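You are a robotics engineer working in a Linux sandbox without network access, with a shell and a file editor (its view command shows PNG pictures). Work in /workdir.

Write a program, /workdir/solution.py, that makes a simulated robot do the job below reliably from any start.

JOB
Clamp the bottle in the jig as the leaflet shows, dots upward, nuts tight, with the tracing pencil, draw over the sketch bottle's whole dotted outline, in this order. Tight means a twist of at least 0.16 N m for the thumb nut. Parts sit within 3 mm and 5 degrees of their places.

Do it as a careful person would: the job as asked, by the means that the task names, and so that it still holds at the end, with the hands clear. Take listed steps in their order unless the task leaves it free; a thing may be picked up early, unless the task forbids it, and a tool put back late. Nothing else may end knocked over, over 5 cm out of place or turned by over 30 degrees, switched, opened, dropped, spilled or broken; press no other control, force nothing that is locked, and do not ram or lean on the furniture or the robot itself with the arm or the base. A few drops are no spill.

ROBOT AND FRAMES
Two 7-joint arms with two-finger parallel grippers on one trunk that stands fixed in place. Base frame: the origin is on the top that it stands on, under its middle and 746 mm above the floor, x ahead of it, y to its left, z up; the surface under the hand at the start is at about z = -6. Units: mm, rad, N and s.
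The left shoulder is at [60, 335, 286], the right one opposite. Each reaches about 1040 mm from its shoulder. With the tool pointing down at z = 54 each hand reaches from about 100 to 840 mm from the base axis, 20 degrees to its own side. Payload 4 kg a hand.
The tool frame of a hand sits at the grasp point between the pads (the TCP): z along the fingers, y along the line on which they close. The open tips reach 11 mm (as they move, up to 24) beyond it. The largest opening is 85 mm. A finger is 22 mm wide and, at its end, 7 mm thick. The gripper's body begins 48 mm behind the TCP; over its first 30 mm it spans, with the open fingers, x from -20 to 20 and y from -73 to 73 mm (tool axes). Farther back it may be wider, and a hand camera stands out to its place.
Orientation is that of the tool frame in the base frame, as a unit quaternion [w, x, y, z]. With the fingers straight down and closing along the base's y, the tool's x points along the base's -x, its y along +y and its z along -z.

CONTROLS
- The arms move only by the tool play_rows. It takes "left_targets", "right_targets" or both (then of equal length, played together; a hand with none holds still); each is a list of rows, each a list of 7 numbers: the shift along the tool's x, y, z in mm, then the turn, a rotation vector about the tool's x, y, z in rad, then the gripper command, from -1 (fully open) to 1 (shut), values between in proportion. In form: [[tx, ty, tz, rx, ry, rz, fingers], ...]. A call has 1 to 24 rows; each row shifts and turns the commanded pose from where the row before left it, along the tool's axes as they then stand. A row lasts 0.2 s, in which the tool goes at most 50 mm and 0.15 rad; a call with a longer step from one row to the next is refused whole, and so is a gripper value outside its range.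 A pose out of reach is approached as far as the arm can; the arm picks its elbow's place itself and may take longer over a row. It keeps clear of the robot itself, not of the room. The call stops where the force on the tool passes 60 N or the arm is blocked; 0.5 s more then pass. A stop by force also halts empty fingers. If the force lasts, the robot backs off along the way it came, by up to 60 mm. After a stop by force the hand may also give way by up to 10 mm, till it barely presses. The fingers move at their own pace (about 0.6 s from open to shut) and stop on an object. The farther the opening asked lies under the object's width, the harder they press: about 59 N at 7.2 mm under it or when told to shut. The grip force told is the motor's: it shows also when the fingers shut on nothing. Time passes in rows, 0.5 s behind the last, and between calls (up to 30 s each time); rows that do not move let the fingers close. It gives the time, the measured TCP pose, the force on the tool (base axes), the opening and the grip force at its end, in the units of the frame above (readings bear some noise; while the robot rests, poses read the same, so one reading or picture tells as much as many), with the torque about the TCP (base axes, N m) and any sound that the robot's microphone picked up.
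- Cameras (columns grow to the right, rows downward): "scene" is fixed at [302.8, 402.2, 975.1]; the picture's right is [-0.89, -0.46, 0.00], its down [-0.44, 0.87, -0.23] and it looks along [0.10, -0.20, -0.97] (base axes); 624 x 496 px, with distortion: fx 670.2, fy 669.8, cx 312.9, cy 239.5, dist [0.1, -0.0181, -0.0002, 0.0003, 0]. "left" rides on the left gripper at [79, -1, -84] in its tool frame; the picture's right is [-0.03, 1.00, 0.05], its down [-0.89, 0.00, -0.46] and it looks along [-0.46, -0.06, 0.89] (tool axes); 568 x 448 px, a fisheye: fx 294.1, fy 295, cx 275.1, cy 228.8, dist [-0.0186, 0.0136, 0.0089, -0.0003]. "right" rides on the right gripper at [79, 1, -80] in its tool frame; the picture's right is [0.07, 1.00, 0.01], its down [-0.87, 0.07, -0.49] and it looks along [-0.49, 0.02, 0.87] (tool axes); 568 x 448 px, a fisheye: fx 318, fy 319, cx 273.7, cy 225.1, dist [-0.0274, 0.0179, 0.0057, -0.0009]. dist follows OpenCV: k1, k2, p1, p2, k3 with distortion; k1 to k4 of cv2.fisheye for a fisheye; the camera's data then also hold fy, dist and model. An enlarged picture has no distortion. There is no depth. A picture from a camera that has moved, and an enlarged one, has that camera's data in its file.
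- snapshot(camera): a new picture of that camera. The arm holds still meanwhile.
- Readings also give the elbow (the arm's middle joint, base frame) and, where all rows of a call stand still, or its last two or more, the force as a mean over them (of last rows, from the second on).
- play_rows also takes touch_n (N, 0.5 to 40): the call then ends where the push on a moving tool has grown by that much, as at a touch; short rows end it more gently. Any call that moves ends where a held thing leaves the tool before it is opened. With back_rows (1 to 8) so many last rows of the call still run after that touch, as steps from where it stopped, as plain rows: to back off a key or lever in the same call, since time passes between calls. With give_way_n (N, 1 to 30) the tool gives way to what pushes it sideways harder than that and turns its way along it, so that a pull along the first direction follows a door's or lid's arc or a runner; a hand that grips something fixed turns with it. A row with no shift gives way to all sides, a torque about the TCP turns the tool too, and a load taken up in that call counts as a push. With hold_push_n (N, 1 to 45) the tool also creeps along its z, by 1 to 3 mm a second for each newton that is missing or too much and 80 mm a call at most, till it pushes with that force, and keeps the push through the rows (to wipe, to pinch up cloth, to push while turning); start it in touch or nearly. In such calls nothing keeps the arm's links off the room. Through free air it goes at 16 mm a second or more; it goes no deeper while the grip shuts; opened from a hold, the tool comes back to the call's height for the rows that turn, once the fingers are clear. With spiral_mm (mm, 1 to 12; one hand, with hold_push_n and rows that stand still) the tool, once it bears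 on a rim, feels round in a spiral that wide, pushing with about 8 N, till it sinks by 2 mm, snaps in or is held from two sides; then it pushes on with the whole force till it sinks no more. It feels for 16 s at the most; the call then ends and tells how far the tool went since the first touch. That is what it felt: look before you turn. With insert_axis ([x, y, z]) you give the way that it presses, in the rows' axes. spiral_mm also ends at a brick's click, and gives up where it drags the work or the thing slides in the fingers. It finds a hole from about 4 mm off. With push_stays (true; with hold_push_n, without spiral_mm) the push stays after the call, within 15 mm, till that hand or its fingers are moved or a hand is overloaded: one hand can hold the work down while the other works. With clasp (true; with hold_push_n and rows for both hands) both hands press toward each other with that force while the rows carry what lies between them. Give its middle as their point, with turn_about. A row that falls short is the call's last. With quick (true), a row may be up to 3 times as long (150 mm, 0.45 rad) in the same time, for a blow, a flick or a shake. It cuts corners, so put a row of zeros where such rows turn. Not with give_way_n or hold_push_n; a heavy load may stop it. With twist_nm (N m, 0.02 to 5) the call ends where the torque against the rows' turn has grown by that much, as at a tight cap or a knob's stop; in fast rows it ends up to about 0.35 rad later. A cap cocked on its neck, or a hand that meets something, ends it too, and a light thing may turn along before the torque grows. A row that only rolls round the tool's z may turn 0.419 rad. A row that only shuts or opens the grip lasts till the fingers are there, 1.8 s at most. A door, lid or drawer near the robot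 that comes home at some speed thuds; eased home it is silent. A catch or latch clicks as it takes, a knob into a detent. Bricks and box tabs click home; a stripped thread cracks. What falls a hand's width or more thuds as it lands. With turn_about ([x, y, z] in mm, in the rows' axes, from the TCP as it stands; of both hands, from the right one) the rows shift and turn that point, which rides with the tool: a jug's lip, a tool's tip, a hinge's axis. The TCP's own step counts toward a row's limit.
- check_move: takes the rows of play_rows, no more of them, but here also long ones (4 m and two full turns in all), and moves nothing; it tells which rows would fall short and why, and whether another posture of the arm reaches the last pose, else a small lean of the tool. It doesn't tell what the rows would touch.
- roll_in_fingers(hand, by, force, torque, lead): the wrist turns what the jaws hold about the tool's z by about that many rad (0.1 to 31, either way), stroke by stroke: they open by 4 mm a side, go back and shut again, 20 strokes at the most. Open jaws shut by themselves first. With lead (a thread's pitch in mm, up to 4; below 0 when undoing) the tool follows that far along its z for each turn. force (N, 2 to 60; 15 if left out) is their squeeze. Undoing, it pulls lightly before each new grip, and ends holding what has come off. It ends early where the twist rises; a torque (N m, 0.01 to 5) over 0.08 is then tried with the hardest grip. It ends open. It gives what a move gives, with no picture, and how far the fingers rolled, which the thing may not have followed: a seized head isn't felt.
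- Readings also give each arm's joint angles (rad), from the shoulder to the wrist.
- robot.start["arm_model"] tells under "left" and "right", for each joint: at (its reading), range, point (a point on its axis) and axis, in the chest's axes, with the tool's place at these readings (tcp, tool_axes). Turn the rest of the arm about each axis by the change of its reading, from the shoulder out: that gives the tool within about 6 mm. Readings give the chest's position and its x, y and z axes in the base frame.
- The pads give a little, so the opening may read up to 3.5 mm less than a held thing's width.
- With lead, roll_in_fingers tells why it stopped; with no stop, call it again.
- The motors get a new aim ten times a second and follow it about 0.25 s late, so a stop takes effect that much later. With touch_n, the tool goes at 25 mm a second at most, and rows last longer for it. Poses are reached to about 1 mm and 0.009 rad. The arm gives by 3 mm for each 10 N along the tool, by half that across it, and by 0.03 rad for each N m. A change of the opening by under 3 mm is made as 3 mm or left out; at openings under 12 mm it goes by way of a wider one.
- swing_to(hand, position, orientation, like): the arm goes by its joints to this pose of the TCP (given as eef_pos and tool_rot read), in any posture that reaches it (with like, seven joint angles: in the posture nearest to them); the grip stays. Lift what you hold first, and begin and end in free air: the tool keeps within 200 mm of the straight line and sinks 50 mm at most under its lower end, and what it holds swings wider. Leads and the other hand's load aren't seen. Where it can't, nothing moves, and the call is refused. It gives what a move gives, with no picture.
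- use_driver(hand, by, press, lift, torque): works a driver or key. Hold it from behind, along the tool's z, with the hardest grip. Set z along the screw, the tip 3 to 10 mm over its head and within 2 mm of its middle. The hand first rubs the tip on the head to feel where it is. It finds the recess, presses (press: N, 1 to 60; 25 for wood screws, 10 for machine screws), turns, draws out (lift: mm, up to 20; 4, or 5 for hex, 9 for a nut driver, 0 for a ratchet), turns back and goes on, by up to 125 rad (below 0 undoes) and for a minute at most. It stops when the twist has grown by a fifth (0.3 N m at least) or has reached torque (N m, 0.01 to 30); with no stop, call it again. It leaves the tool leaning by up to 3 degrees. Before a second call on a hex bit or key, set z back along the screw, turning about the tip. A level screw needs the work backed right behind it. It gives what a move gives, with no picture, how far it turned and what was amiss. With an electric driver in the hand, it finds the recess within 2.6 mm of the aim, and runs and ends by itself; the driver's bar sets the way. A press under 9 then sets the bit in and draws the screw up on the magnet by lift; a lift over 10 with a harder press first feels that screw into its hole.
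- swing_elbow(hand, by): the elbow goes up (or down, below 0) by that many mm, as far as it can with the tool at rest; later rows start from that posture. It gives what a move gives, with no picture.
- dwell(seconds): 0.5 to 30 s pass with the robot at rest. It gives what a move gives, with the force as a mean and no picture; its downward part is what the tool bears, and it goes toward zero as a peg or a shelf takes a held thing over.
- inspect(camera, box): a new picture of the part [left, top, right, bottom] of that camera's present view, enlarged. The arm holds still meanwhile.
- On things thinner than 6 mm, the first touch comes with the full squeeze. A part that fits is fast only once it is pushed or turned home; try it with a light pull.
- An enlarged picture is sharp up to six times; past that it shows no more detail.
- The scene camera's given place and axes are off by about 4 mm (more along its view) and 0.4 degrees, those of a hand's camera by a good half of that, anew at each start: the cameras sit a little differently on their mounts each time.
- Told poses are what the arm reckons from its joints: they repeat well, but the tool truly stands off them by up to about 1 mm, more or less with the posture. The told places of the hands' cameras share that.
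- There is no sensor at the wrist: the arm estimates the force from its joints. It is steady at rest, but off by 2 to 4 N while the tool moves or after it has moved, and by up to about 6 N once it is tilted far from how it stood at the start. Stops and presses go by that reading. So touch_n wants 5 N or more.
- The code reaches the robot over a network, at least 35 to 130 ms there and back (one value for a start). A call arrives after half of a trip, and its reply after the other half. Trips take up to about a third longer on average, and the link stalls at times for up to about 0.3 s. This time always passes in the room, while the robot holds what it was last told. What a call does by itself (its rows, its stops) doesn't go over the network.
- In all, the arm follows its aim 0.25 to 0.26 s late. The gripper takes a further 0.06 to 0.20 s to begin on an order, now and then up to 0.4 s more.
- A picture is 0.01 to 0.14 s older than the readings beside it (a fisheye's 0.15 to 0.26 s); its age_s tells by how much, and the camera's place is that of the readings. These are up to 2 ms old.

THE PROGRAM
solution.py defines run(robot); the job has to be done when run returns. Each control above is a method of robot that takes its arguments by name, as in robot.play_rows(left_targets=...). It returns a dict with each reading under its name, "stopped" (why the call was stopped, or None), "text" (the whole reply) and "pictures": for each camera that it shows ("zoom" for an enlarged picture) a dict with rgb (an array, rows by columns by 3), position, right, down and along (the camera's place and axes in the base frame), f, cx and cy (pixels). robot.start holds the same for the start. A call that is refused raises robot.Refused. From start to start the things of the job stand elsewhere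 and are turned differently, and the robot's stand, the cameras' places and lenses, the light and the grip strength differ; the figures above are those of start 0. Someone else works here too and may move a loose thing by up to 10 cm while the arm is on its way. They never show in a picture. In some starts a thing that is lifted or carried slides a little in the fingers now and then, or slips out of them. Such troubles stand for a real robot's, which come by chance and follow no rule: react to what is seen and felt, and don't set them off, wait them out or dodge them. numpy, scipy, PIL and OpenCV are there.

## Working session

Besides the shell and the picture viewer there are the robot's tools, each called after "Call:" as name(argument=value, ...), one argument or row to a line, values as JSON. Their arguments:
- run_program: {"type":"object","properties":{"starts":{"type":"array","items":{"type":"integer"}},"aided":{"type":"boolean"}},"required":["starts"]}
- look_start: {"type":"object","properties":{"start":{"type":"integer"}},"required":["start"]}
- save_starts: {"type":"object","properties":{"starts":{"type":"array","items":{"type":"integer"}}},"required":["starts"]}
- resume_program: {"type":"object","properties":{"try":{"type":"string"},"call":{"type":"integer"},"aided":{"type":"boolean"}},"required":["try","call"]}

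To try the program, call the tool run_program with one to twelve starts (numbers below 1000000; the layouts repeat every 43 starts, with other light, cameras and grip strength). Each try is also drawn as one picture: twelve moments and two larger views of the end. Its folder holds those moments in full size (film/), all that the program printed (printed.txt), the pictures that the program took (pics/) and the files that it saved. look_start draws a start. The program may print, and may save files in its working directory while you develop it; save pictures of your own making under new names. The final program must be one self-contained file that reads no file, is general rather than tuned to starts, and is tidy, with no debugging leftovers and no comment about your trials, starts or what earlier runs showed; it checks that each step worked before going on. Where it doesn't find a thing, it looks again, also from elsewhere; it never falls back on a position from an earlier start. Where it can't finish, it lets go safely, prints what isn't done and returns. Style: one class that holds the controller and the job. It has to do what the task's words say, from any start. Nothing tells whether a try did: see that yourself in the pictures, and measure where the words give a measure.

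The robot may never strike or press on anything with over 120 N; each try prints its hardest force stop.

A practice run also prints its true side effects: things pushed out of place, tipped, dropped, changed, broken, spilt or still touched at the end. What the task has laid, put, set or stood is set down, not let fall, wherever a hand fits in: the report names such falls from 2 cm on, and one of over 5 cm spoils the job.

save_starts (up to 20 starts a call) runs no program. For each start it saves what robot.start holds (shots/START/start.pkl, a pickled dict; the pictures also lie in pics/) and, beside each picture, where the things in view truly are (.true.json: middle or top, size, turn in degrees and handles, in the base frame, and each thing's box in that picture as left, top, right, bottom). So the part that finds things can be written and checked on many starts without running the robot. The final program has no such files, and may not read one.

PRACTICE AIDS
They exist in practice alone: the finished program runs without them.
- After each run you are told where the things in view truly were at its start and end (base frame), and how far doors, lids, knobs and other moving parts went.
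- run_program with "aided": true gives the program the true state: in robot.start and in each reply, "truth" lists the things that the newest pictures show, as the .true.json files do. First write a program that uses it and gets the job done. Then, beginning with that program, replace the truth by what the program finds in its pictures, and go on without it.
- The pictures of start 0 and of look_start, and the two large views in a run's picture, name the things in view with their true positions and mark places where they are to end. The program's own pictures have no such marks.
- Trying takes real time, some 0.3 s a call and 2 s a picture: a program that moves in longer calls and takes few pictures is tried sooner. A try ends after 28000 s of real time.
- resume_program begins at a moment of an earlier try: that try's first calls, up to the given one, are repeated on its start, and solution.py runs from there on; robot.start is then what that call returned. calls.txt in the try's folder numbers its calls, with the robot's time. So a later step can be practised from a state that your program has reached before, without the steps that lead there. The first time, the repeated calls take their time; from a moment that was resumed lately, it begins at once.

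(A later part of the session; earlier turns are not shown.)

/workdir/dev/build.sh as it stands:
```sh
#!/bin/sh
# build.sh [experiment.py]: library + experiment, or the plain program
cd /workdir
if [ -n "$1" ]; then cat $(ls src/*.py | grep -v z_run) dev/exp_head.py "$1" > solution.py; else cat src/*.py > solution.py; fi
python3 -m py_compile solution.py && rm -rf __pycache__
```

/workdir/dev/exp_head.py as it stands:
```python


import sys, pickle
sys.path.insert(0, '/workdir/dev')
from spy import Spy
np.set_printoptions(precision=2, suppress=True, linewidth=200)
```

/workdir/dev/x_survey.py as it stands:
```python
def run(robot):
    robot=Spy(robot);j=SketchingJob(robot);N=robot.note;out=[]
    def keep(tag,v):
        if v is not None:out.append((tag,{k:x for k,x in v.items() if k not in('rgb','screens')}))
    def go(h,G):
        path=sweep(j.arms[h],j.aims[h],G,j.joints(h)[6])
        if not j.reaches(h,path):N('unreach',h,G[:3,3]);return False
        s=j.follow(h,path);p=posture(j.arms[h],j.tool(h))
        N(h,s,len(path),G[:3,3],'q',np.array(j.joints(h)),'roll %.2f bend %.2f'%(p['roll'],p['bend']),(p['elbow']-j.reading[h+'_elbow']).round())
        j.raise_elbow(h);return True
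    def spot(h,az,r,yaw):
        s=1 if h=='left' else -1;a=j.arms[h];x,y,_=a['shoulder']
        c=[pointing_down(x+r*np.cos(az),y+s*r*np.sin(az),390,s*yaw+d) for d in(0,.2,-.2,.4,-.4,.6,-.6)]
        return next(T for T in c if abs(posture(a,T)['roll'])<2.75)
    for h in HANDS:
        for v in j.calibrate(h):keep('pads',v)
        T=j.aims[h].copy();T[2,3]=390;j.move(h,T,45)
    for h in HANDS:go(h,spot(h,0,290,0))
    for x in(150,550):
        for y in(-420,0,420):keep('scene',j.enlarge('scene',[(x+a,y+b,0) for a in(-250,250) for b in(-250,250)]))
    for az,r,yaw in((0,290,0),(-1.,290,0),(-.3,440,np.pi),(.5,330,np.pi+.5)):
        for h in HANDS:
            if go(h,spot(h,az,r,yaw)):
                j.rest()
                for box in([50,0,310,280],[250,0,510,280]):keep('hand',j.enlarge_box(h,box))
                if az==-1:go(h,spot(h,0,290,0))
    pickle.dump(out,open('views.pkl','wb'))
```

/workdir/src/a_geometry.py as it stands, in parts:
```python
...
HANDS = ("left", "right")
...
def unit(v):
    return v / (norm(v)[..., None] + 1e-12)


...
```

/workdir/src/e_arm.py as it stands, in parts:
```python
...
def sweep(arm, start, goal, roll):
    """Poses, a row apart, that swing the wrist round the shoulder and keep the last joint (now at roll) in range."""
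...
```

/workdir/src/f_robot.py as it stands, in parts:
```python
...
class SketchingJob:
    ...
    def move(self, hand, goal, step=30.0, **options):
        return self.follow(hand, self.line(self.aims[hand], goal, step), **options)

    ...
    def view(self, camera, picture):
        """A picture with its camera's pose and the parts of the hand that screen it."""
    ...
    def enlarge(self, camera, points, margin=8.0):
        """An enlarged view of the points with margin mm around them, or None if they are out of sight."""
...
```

View /tmp/m.png

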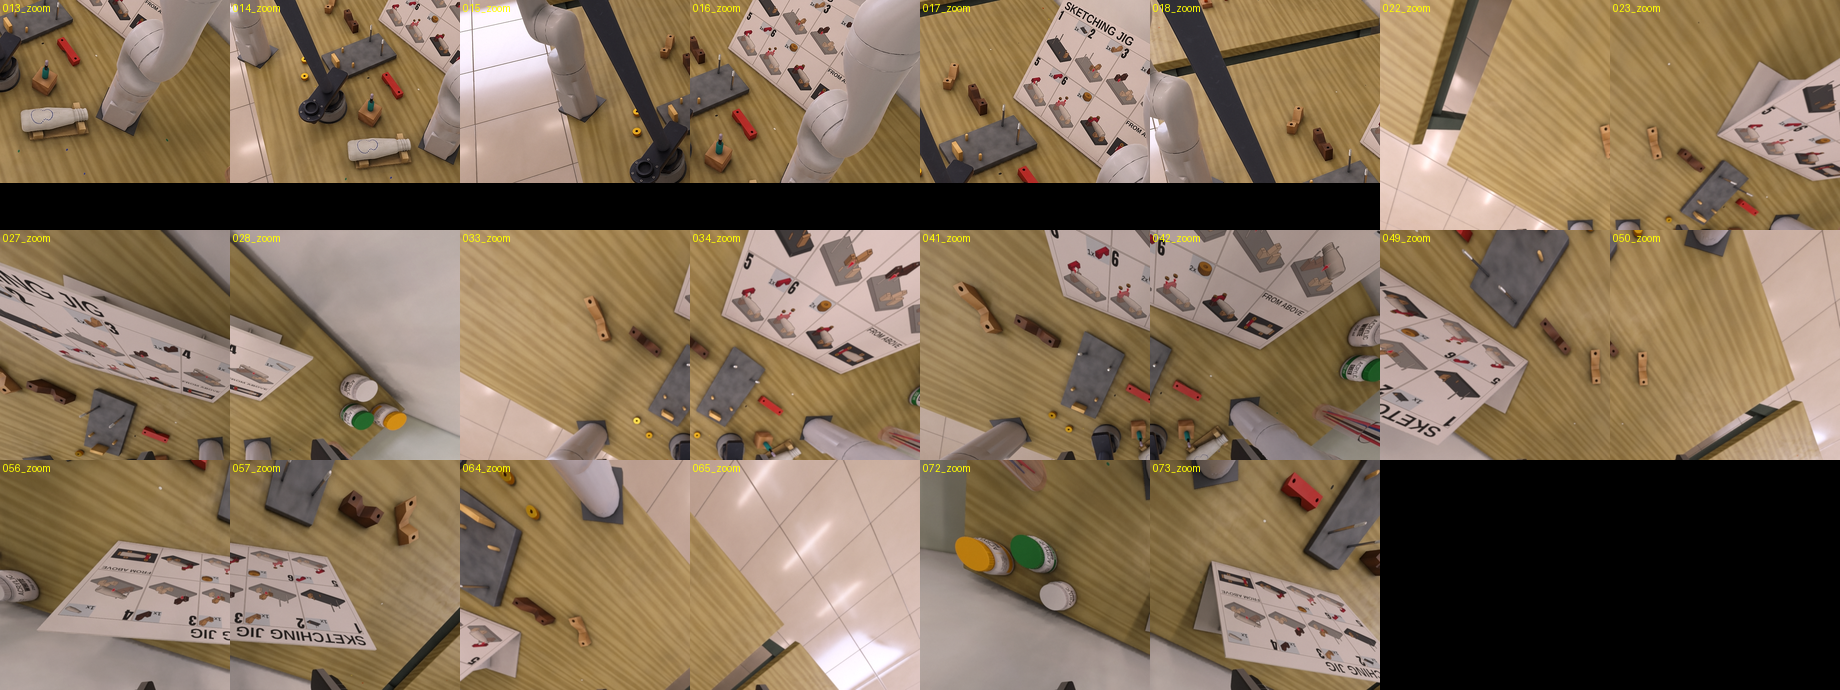

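```bash
cd /workdir
python3 - <<'E'
s=open('/workdir/dev/x_survey.py').read()
a=s.index("    for h in HANDS:go(h,spot(h,0,290,0))")
s=s[:a]+'''    for h in HANDS:
        x,y,_=j.arms[h]['shoulder'];d=unit(j.aims[h][:2,3]-[x,y])*290
        T=j.aims[h].copy();T[:2,3]=d+[x,y];j.move(h,T,45)
    snap=lambda c:j.view(c,robot.snapshot(camera=c)['pictures'][c])
    for h in HANDS:go(h,spot(h,0,290,0))
    keep('scene',snap('scene'))
    for x in(60,340,620):
        for y in(-400,0,400):keep('scene',j.enlarge('scene',[(x+a,y+b,0) for a in(-180,180) for b in(-240,240)]))
    for az,r,yaw in((0,290,0),(-1.,290,0),(-.4,290,np.pi)):
        for h in HANDS:
            if go(h,spot(h,az,r,yaw)):
                keep('hand',snap(h))
                if az==-1:go(h,spot(h,0,290,0))
    pickle.dump(out,open('views.pkl','wb'))
'''
open('/workdir/dev/x_survey.py','w').write(s)
E
dev/build.sh dev/x_survey.py
```

```text
(no output)
```

Call:
run_program(
  starts=[0,2,4,5,7,8,12,14,17,19,29,130],
  aided=true,
)

```text
start 0: the program ran to its end; ended at 42 s after 44 calls; force stops 0; side effects: none; picture: runs/012_start0/film.png
truly, at the start (base frame, mm): jig base middle [343.0, 252.0, 44.0], turned 52.0 degrees; belly chock middle [421.0, 430.0, 9.0], turned 34.0 degrees; neck chock middle [383.0, 109.0, 14.0], turned -15.0 degrees; sketch bottle middle [118.0, 115.0, 33.0], turned -134.0 degrees; clamp bar middle [466.0, 514.0, 6.0], turned -33.0 degrees; thumb nut middle [518.0, 288.0, 1.0], turned -144.0 degrees; thumb nut middle [612.0, 292.0, 1.0], turned 29.0 degrees; tracing pencil middle [235.0, -17.0, 62.0], turned -27.0 degrees; sketching leaflet middle [561.0, -5.0, 130.0], turned -146.0 degrees; pencil block middle [235.0, -17.0, 17.0],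 turned -134.0 degrees; bottle rest middle [124.0, 108.0, 11.0], turned 136.0 degrees
truly, at the end (base frame, mm): jig base middle [343.0, 252.0, 44.0], turned 52.0 degrees; belly chock middle [421.0, 430.0, 9.0], turned 34.0 degrees; neck chock middle [383.0, 109.0, 14.0], turned -15.0 degrees; sketch bottle middle [118.0, 115.0, 33.0], turned -134.0 degrees; clamp bar middle [466.0, 514.0, 6.0], turned -33.0 degrees; thumb nut middle [518.0, 288.0, 1.0], turned -144.0 degrees; thumb nut middle [612.0, 292.0, 1.0], turned 29.0 degrees; tracing pencil middle [235.0, -17.0, 62.0], turned -27.0 degrees; art brush middle [151.0, -493.0, 123.0], turned -69.0 degrees; art brush middle [143.0, -503.0, 124.0], turned -63.0 degrees; acrylic tub middle [278.0, -444.0, 29.0], turned -169.0 degrees; art brush middle [115.0, -494.0, 124.0], turned -146.0 degrees; pencil block middle [235.0, -17.0, 17.0], turned -134.0 degrees; art brush middle [124.0, -502.0, 124.0], turned -114.0 degrees; sketching leaflet middle [561.0, -5.0, 130.0], turned -146.0 degrees; bottle rest middle [124.0, 108.0, 11.0], turned 136.0 degrees

start 2: the program ran to its end; ended at 42 s after 45 calls; force stops 0; side effects: none; picture: runs/012_start2/film.png
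truly, at the start (base frame, mm): jig base middle [181.0, -77.0, 44.0], turned 112.0 degrees; belly chock middle [300.0, 180.0, 9.0], turned -136.0 degrees; neck chock middle [95.0, 203.0, 14.0], turned 164.0 degrees; sketch bottle middle [246.0, -376.0, 33.0], turned -76.0 degrees; clamp bar middle [201.0, -287.0, 6.0], turned 68.0 degrees; thumb nut middle [373.0, -10.0, 1.0], turned -155.0 degrees; thumb nut middle [467.0, 212.0, 1.0], turned -130.0 degrees; tracing pencil middle [385.0, -206.0, 62.0], turned -172.0 degrees; sketching leaflet middle [559.0, -27.0, 119.0], turned -101.0 degrees; pencil block middle [385.0, -206.0, 17.0], turned -62.0 degrees; bottle rest middle [255.0, -374.0, 11.0], turned -166.0 degrees; art brush middle [672.0, -610.0, 122.0], turned 28.0 degrees; art brush middle [684.0, -617.0, 124.0], turned 31.0 degrees; art brush middle [685.0, -635.0, 124.0], turned -17.0 degrees; sketching brush holder middle [664.0, -629.0, 71.0], turned -67.0 degrees
truly, at the end (base frame, mm): jig base middle [181.0, -77.0, 44.0], turned 112.0 degrees; belly chock middle [300.0, 180.0, 9.0], turned -136.0 degrees; neck chock middle [95.0, 203.0, 14.0], turned 164.0 degrees; sketch bottle middle [246.0, -376.0, 33.0], turned -76.0 degrees; clamp bar middle [201.0, -287.0, 6.0], turned 68.0 degrees; thumb nut middle [373.0, -10.0, 1.0], turned -155.0 degrees; thumb nut middle [467.0, 212.0, 1.0], turned -130.0 degrees; tracing pencil middle [385.0, -206.0, 62.0], turned -172.0 degrees; pencil block middle [385.0, -206.0, 17.0], turned -62.0 degrees; bottle rest middle [255.0, -374.0, 11.0], turned -166.0 degrees; sketching leaflet middle [559.0, -27.0, 119.0], turned -101.0 degrees

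start 4: the program ran to its end; ended at 45 s after 44 calls; force stops 1, the hardest at 60 N; side effects: none; picture: runs/012_start4/film.png
truly, at the start (base frame, mm): jig base middle [300.0, -229.0, 43.0], turned -50.0 degrees; belly chock middle [193.0, -16.0, 8.0], turned 140.0 degrees; neck chock middle [283.0, -490.0, 13.0], turned -13.0 degrees; sketch bottle middle [543.0, -465.0, 31.0], turned -28.0 degrees; clamp bar middle [384.0, -137.0, 5.0], turned -35.0 degrees; thumb nut middle [132.0, -286.0, 0.0], turned -106.0 degrees; thumb nut middle [146.0, -105.0, 0.0], turned 34.0 degrees; tracing pencil middle [458.0, -319.0, 61.0], turned 120.0 degrees; sketching leaflet middle [547.0, -2.0, 121.0], turned -56.0 degrees; bottle rest middle [547.0, -456.0, 10.0], turned -118.0 degrees; pencil block middle [458.0, -319.0, 16.0], turned -58.0 degrees
truly, at the end (base frame, mm): jig base middle [300.0, -229.0, 43.0], turned -50.0 degrees; belly chock middle [193.0, -16.0, 8.0], turned 140.0 degrees; neck chock middle [283.0, -490.0, 13.0], turned -13.0 degrees; sketch bottle middle [543.0, -465.0, 31.0], turned -28.0 degrees; clamp bar middle [384.0, -137.0, 5.0], turned -35.0 degrees; thumb nut middle [132.0, -286.0, 0.0], turned -106.0 degrees; thumb nut middle [146.0, -105.0, 0.0], turned 34.0 degrees; tracing pencil middle [458.0, -319.0, 61.0], turned 120.0 degrees; pencil block middle [458.0, -319.0, 16.0], turned -58.0 degrees; sketching leaflet middle [547.0, -2.0, 121.0], turned -56.0 degrees

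start 5: the program ran to its end; ended at 43 s after 44 calls; force stops 0; side effects: none; picture: runs/012_start5/film.png
truly, at the start (base frame, mm): jig base middle [314.0, -186.0, 48.0], turned 8.0 degrees; belly chock middle [385.0, 115.0, 13.0], turned 172.0 degrees; neck chock middle [289.0, 101.0, 18.0], turned -173.0 degrees; sketch bottle middle [389.0, -445.0, 37.0], turned -71.0 degrees; clamp bar middle [179.0, -359.0, 10.0], turned -38.0 degrees; thumb nut middle [319.0, -59.0, 5.0], turned -13.0 degrees; thumb nut middle [394.0, 20.0, 5.0], turned 176.0 degrees; tracing pencil middle [397.0, -304.0, 66.0], turned 167.0 degrees; sketching leaflet middle [592.0, -53.0, 126.0], turned -98.0 degrees; bottle rest middle [398.0, -441.0, 15.0], turned -161.0 degrees; pencil block middle [397.0, -304.0, 21.0], turned -114.0 degrees; art brush middle [628.0, -778.0, 119.0], turned -24.0 degrees; art brush middle [605.0, -802.0, 121.0], turned -102.0 degrees; art brush middle [629.0, -790.0, 121.0], turned -22.0 degrees; art brush middle [617.0, -802.0, 121.0], turned -70.0 degrees; sketching brush holder middle [609.0, -782.0, 71.0], turned -119.0 degrees
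truly, at the end (base frame, mm): jig base middle [314.0, -186.0, 48.0], turned 8.0 degrees; belly chock middle [385.0, 115.0, 13.0], turned 172.0 degrees; neck chock middle [289.0, 101.0, 18.0], turned -173.0 degrees; sketch bottle middle [389.0, -445.0, 37.0], turned -71.0 degrees; clamp bar middle [179.0, -359.0, 10.0], turned -38.0 degrees; thumb nut middle [319.0, -59.0, 5.0], turned -13.0 degrees; thumb nut middle [394.0, 20.0, 5.0], turned 176.0 degrees; tracing pencil middle [397.0, -304.0, 66.0], turned 167.0 degrees; pencil block middle [397.0, -304.0, 21.0], turned -114.0 degrees; sketching leaflet middle [592.0, -53.0, 126.0], turned -98.0 degrees; bottle rest middle [398.0, -441.0, 15.0], turned -161.0 degrees

start 7: the program ran to its end; ended at 41 s after 44 calls; force stops 0; side effects: none; picture: runs/012_start7/film.png
truly, at the start (base frame, mm): jig base middle [272.0, -250.0, 46.0], turned -166.0 degrees; belly chock middle [495.0, -454.0, 11.0], turned 120.0 degrees; neck chock middle [84.0, -73.0, 16.0], turned -90.0 degrees; sketch bottle middle [289.0, -584.0, 35.0], turned -98.0 degrees; clamp bar middle [215.0, 2.0, 8.0], turned 56.0 degrees; thumb nut middle [386.0, -67.0, 3.0], turned 2.0 degrees; thumb nut middle [307.0, -45.0, 3.0], turned 122.0 degrees; tracing pencil middle [319.0, -395.0, 64.0], turned 57.0 degrees; sketching leaflet middle [554.0, -109.0, 139.0], turned -83.0 degrees; pencil block middle [319.0, -395.0, 19.0], turned -68.0 degrees; bottle rest middle [299.0, -585.0, 13.0], turned 172.0 degrees; art brush middle [648.0, -817.0, 131.0], turned 25.0 degrees; acrylic tub middle [763.0, -606.0, 31.0], turned -100.0 degrees; art brush middle [659.0, -824.0, 133.0], turned 31.0 degrees; art brush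 middle [661.0, -844.0, 133.0], turned -20.0 degrees; art brush middle [652.0, -854.0, 133.0], turned -52.0 degrees
truly, at the end (base frame, mm): jig base middle [272.0, -250.0, 46.0], turned -166.0 degrees; belly chock middle [495.0, -454.0, 11.0], turned 120.0 degrees; neck chock middle [84.0, -73.0, 16.0], turned -90.0 degrees; sketch bottle middle [289.0, -584.0, 35.0], turned -98.0 degrees; clamp bar middle [215.0, 2.0, 8.0], turned 56.0 degrees; thumb nut middle [386.0, -67.0, 3.0], turned 2.0 degrees; thumb nut middle [307.0, -45.0, 3.0], turned 122.0 degrees; tracing pencil middle [319.0, -395.0, 64.0], turned 57.0 degrees; sketching leaflet middle [554.0, -109.0, 139.0], turned -83.0 degrees; pencil block middle [319.0, -395.0, 19.0], turned -68.0 degrees

start 8: the program ran to its end; ended at 43 s after 44 calls; force stops 0; side effects: none; picture: runs/012_start8/film.png
truly, at the start (base frame, mm): jig base middle [379.0, -269.0, 48.0], turned -133.0 degrees; belly chock middle [226.0, -205.0, 13.0], turned -78.0 degrees; neck chock middle [392.0, -477.0, 18.0], turned -49.0 degrees; sketch bottle middle [504.0, -538.0, 36.0], turned -22.0 degrees; clamp bar middle [168.0, -77.0, 10.0], turned 95.0 degrees; thumb nut middle [260.0, -106.0, 5.0], turned -91.0 degrees; thumb nut middle [300.0, 138.0, 5.0], turned -96.0 degrees; tracing pencil middle [507.0, -354.0, 66.0], turned -38.0 degrees; bottle rest middle [507.0, -529.0, 15.0], turned -112.0 degrees; pencil block middle [507.0, -354.0, 21.0], turned -62.0 degrees; sketching leaflet middle [575.0, -5.0, 137.0], turned -43.0 degrees
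truly, at the end (base frame, mm): jig base middle [379.0, -269.0, 48.0], turned -133.0 degrees; belly chock middle [226.0, -205.0, 13.0], turned -78.0 degrees; neck chock middle [392.0, -477.0, 18.0], turned -49.0 degrees; sketch bottle middle [504.0, -538.0, 36.0], turned -22.0 degrees; clamp bar middle [168.0, -77.0, 10.0], turned 95.0 degrees; thumb nut middle [260.0, -106.0, 5.0], turned -91.0 degrees; thumb nut middle [300.0, 138.0, 5.0], turned -96.0 degrees; tracing pencil middle [507.0, -354.0, 66.0], turned -38.0 degrees; pencil block middle [507.0, -354.0, 21.0], turned -62.0 degrees; sketching leaflet middle [575.0, -5.0, 137.0], turned -43.0 degrees

start 12: the program ran to its end; ended at 41 s after 44 calls; force stops 0; side effects: none; picture: runs/012_start12/film.png
truly, at the start (base frame, mm): jig base middle [321.0, 285.0, 41.0], turned 9.0 degrees; belly chock middle [455.0, 411.0, 6.0], turned 120.0 degrees; neck chock middle [193.0, 156.0, 11.0], turned -154.0 degrees; sketch bottle middle [250.0, -52.0, 30.0], turned -130.0 degrees; clamp bar middle [738.0, 369.0, 3.0], turned 4.0 degrees; thumb nut middle [548.0, 171.0, -2.0], turned -56.0 degrees; thumb nut middle [474.0, 157.0, -2.0], turned 163.0 degrees; tracing pencil middle [384.0, 98.0, 59.0], turned 151.0 degrees; pencil block middle [384.0, 98.0, 14.0], turned -159.0 degrees; sketching leaflet middle [624.0, 12.0, 120.0], turned -131.0 degrees; bottle rest middle [257.0, -58.0, 8.0], turned 140.0 degrees
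truly, at the end (base frame, mm): jig base middle [321.0, 285.0, 41.0], turned 9.0 degrees; belly chock middle [455.0, 411.0, 6.0], turned 120.0 degrees; neck chock middle [193.0, 156.0, 11.0], turned -154.0 degrees; sketch bottle middle [250.0, -52.0, 30.0], turned -130.0 degrees; clamp bar middle [738.0, 369.0, 3.0], turned 4.0 degrees; thumb nut middle [548.0, 171.0, -2.0], turned -56.0 degrees; thumb nut middle [474.0, 157.0, -2.0], turned 163.0 degrees; tracing pencil middle [384.0, 98.0, 59.0], turned 151.0 degrees; art brush middle [183.0, -445.0, 109.0], turned -98.0 degrees; art brush middle [154.0, -430.0, 111.0], turned -175.0 degrees; art brush middle [172.0, -449.0, 111.0], turned -96.0 degrees; art brush middle [157.0, -441.0, 111.0], turned -143.0 degrees; pencil block middle [384.0, 98.0, 14.0], turned -159.0 degrees; acrylic tub middle [332.0, -388.0, 29.0], turned 179.0 degrees; bottle rest middle [257.0, -58.0, 8.0], turned 140.0 degrees; sketching brush holder middle [174.0, -428.0, 62.0], turned 167.0 degrees

start 14: the program ran to its end; ended at 42 s after 45 calls; force stops 0; side effects: none; picture: runs/012_start14/film.png
truly, at the start (base frame, mm): jig base middle [414.0, 69.0, 45.0], turned -178.0 degrees; belly chock middle [299.0, 244.0, 10.0], turned -20.0 degrees; neck chock middle [437.0, 213.0, 15.0], turned 111.0 degrees; sketch bottle middle [124.0, 7.0, 34.0], turned 176.0 degrees; clamp bar middle [639.0, -3.0, 7.0], turned 173.0 degrees; thumb nut middle [459.0, -61.0, 2.0], turned 153.0 degrees; thumb nut middle [513.0, -46.0, 2.0], turned -3.0 degrees; tracing pencil middle [237.0, -16.0, 63.0], turned -162.0 degrees; sketching leaflet middle [536.0, -212.0, 121.0], turned 177.0 degrees; pencil block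 middle [237.0, -16.0, 18.0], turned 168.0 degrees
truly, at the end (base frame, mm): jig base middle [414.0, 69.0, 45.0], turned -178.0 degrees; belly chock middle [299.0, 244.0, 10.0], turned -20.0 degrees; neck chock middle [437.0, 213.0, 15.0], turned 111.0 degrees; sketch bottle middle [124.0, 7.0, 34.0], turned 176.0 degrees; clamp bar middle [639.0, -3.0, 7.0], turned 173.0 degrees; thumb nut middle [459.0, -61.0, 2.0], turned 153.0 degrees; thumb nut middle [513.0, -46.0, 2.0], turned -3.0 degrees; tracing pencil middle [237.0, -16.0, 63.0], turned -162.0 degrees; sketching leaflet middle [536.0, -212.0, 121.0], turned 177.0 degrees; pencil block middle [237.0, -16.0, 18.0], turned 168.0 degrees

start 17: the program ran to its end; ended at 41 s after 44 calls; force stops 0; side effects: none; picture: runs/012_start17/film.png
truly, at the start (base frame, mm): jig base middle [162.0, 84.0, 43.0], turned 87.0 degrees; belly chock middle [271.0, -85.0, 8.0], turned 0.0 degrees; neck chock middle [277.0, 151.0, 13.0], turned -1.0 degrees; sketch bottle middle [219.0, 311.0, 32.0], turned 100.0 degrees; clamp bar middle [64.0, -232.0, 5.0], turned -59.0 degrees; thumb nut middle [160.0, -71.0, 0.0], turned -7.0 degrees; thumb nut middle [61.0, -60.0, 0.0], turned -176.0 degrees; tracing pencil middle [47.0, 171.0, 61.0], turned -151.0 degrees; bottle rest middle [210.0, 309.0, 10.0], turned 10.0 degrees; pencil block middle [47.0, 171.0, 16.0], turned 69.0 degrees
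truly, at the end (base frame, mm): jig base middle [162.0, 84.0, 43.0], turned 87.0 degrees; belly chock middle [271.0, -85.0, 8.0], turned 0.0 degrees; neck chock middle [277.0, 151.0, 13.0], turned -1.0 degrees; sketch bottle middle [219.0, 311.0, 32.0], turned 100.0 degrees; clamp bar middle [64.0, -232.0, 5.0], turned -59.0 degrees; thumb nut middle [160.0, -71.0, 0.0], turned -7.0 degrees; thumb nut middle [61.0, -60.0, 0.0], turned -176.0 degrees; tracing pencil middle [47.0, 171.0, 61.0], turned -151.0 degrees; bottle rest middle [210.0, 309.0, 10.0], turned 10.0 degrees

start 19: the program ran to its end; ended at 45 s after 44 calls; force stops 0; side effects: pressed on workroom shelf west with the arm or base; picture: runs/012_start19/film.png
truly, at the start (base frame, mm): jig base middle [274.0, -366.0, 48.0], turned 148.0 degrees; belly chock middle [630.0, -269.0, 13.0], turned 45.0 degrees; neck chock middle [401.0, -136.0, 18.0], turned -75.0 degrees; sketch bottle middle [545.0, -549.0, 36.0], turned -21.0 degrees; clamp bar middle [118.0, -4.0, 10.0], turned 121.0 degrees; thumb nut middle [435.0, -224.0, 5.0], turned -140.0 degrees; thumb nut middle [172.0, -105.0, 5.0], turned -18.0 degrees; tracing pencil middle [509.0, -417.0, 66.0], turned 78.0 degrees; sketching leaflet middle [602.0, -3.0, 135.0], turned -35.0 degrees; pencil block middle [509.0, -417.0, 21.0], turned -63.0 degrees; bottle rest middle [548.0, -540.0, 15.0], turned -111.0 degrees
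truly, at the end (base frame, mm): jig base middle [274.0, -366.0, 48.0], turned 148.0 degrees; belly chock middle [630.0, -269.0, 13.0], turned 45.0 degrees; neck chock middle [401.0, -136.0, 18.0], turned -75.0 degrees; sketch bottle middle [545.0, -549.0, 36.0], turned -21.0 degrees; clamp bar middle [118.0, -4.0, 10.0], turned 121.0 degrees; thumb nut middle [435.0, -224.0, 5.0], turned -140.0 degrees; thumb nut middle [172.0, -105.0, 5.0], turned -18.0 degrees; tracing pencil middle [509.0, -417.0, 66.0], turned 78.0 degrees

start 29: the program ran to its end; ended at 45 s after 46 calls; force stops 0; side effects: none; picture: runs/012_start29/film.png
truly, at the start (base frame, mm): jig base middle [335.0, 8.0, 44.0], turned 96.0 degrees; belly chock middle [483.0, -70.0, 9.0], turned 144.0 degrees; neck chock middle [97.0, -211.0, 14.0], turned 115.0 degrees; sketch bottle middle [778.0, -113.0, 33.0], turned 12.0 degrees; clamp bar middle [392.0, -244.0, 6.0], turned 62.0 degrees; thumb nut middle [481.0, 73.0, 1.0], turned 157.0 degrees; thumb nut middle [154.0, -27.0, 1.0], turned 92.0 degrees; tracing pencil middle [609.0, -37.0, 62.0], turned 51.0 degrees; sketching leaflet middle [472.0, 283.0, 136.0], turned 7.0 degrees; pencil block middle [609.0, -37.0, 17.0], turned 10.0 degrees; bottle rest middle [777.0, -103.0, 11.0], turned -78.0 degrees
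truly, at the end (base frame, mm): jig base middle [335.0, 8.0, 44.0], turned 96.0 degrees; belly chock middle [483.0, -70.0, 9.0], turned 144.0 degrees; neck chock middle [97.0, -211.0, 14.0], turned 115.0 degrees; sketch bottle middle [778.0, -113.0, 33.0], turned 12.0 degrees; clamp bar middle [392.0, -244.0, 6.0], turned 62.0 degrees; thumb nut middle [481.0, 73.0, 1.0], turned 157.0 degrees; thumb nut middle [154.0, -27.0, 1.0], turned 92.0 degrees; tracing pencil middle [609.0, -37.0, 62.0], turned 51.0 degrees; sketching leaflet middle [472.0, 283.0, 136.0], turned 7.0 degrees

start 130: the program ran to its end; ended at 40 s after 44 calls; force stops 0; side effects: none; picture: runs/012_start130/film.png
truly, at the start (base frame, mm): jig base middle [183.0, -44.0, 42.0], turned 78.0 degrees; belly chock middle [195.0, 206.0, 7.0], turned -83.0 degrees; neck chock middle [414.0, -167.0, 12.0], turned 27.0 degrees; sketch bottle middle [291.0, -334.0, 31.0], turned -116.0 degrees; clamp bar middle [52.0, 176.0, 4.0], turned -47.0 degrees; thumb nut middle [363.0, -59.0, -1.0], turned 143.0 degrees; thumb nut middle [369.0, -7.0, -1.0], turned -79.0 degrees; tracing pencil middle [330.0, -190.0, 60.0], turned -140.0 degrees; sketching leaflet middle [554.0, 110.0, 120.0], turned -93.0 degrees; pencil block middle [330.0, -190.0, 15.0], turned -94.0 degrees; bottle rest middle [299.0, -338.0, 9.0], turned 154.0 degrees; acrylic tub middle [748.0, -382.0, 27.0], turned -95.0 degrees; art brush middle [698.0, -574.0, 117.0], turned 22.0 degrees; art brush middle [708.0, -600.0, 119.0], turned -22.0 degrees; art brush middle [700.0, -609.0, 119.0], turned -55.0 degrees; sketching brush holder middle [688.0, -592.0, 68.0], turned -73.0 degrees
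truly, at the end (base frame, mm): jig base middle [183.0, -44.0, 42.0], turned 78.0 degrees; belly chock middle [195.0, 206.0, 7.0], turned -83.0 degrees; neck chock middle [414.0, -167.0, 12.0], turned 27.0 degrees; sketch bottle middle [291.0, -334.0, 31.0], turned -116.0 degrees; clamp bar middle [52.0, 176.0, 4.0], turned -47.0 degrees; thumb nut middle [363.0, -59.0, -1.0], turned 143.0 degrees; thumb nut middle [369.0, -7.0, -1.0], turned -79.0 degrees; tracing pencil middle [330.0, -190.0, 60.0], turned -140.0 degrees; pencil block middle [330.0, -190.0, 15.0], turned -94.0 degrees; sketching leaflet middle [554.0, 110.0, 120.0], turned -93.0 degrees; bottle rest middle [299.0, -338.0, 9.0], turned 154.0 degrees
```

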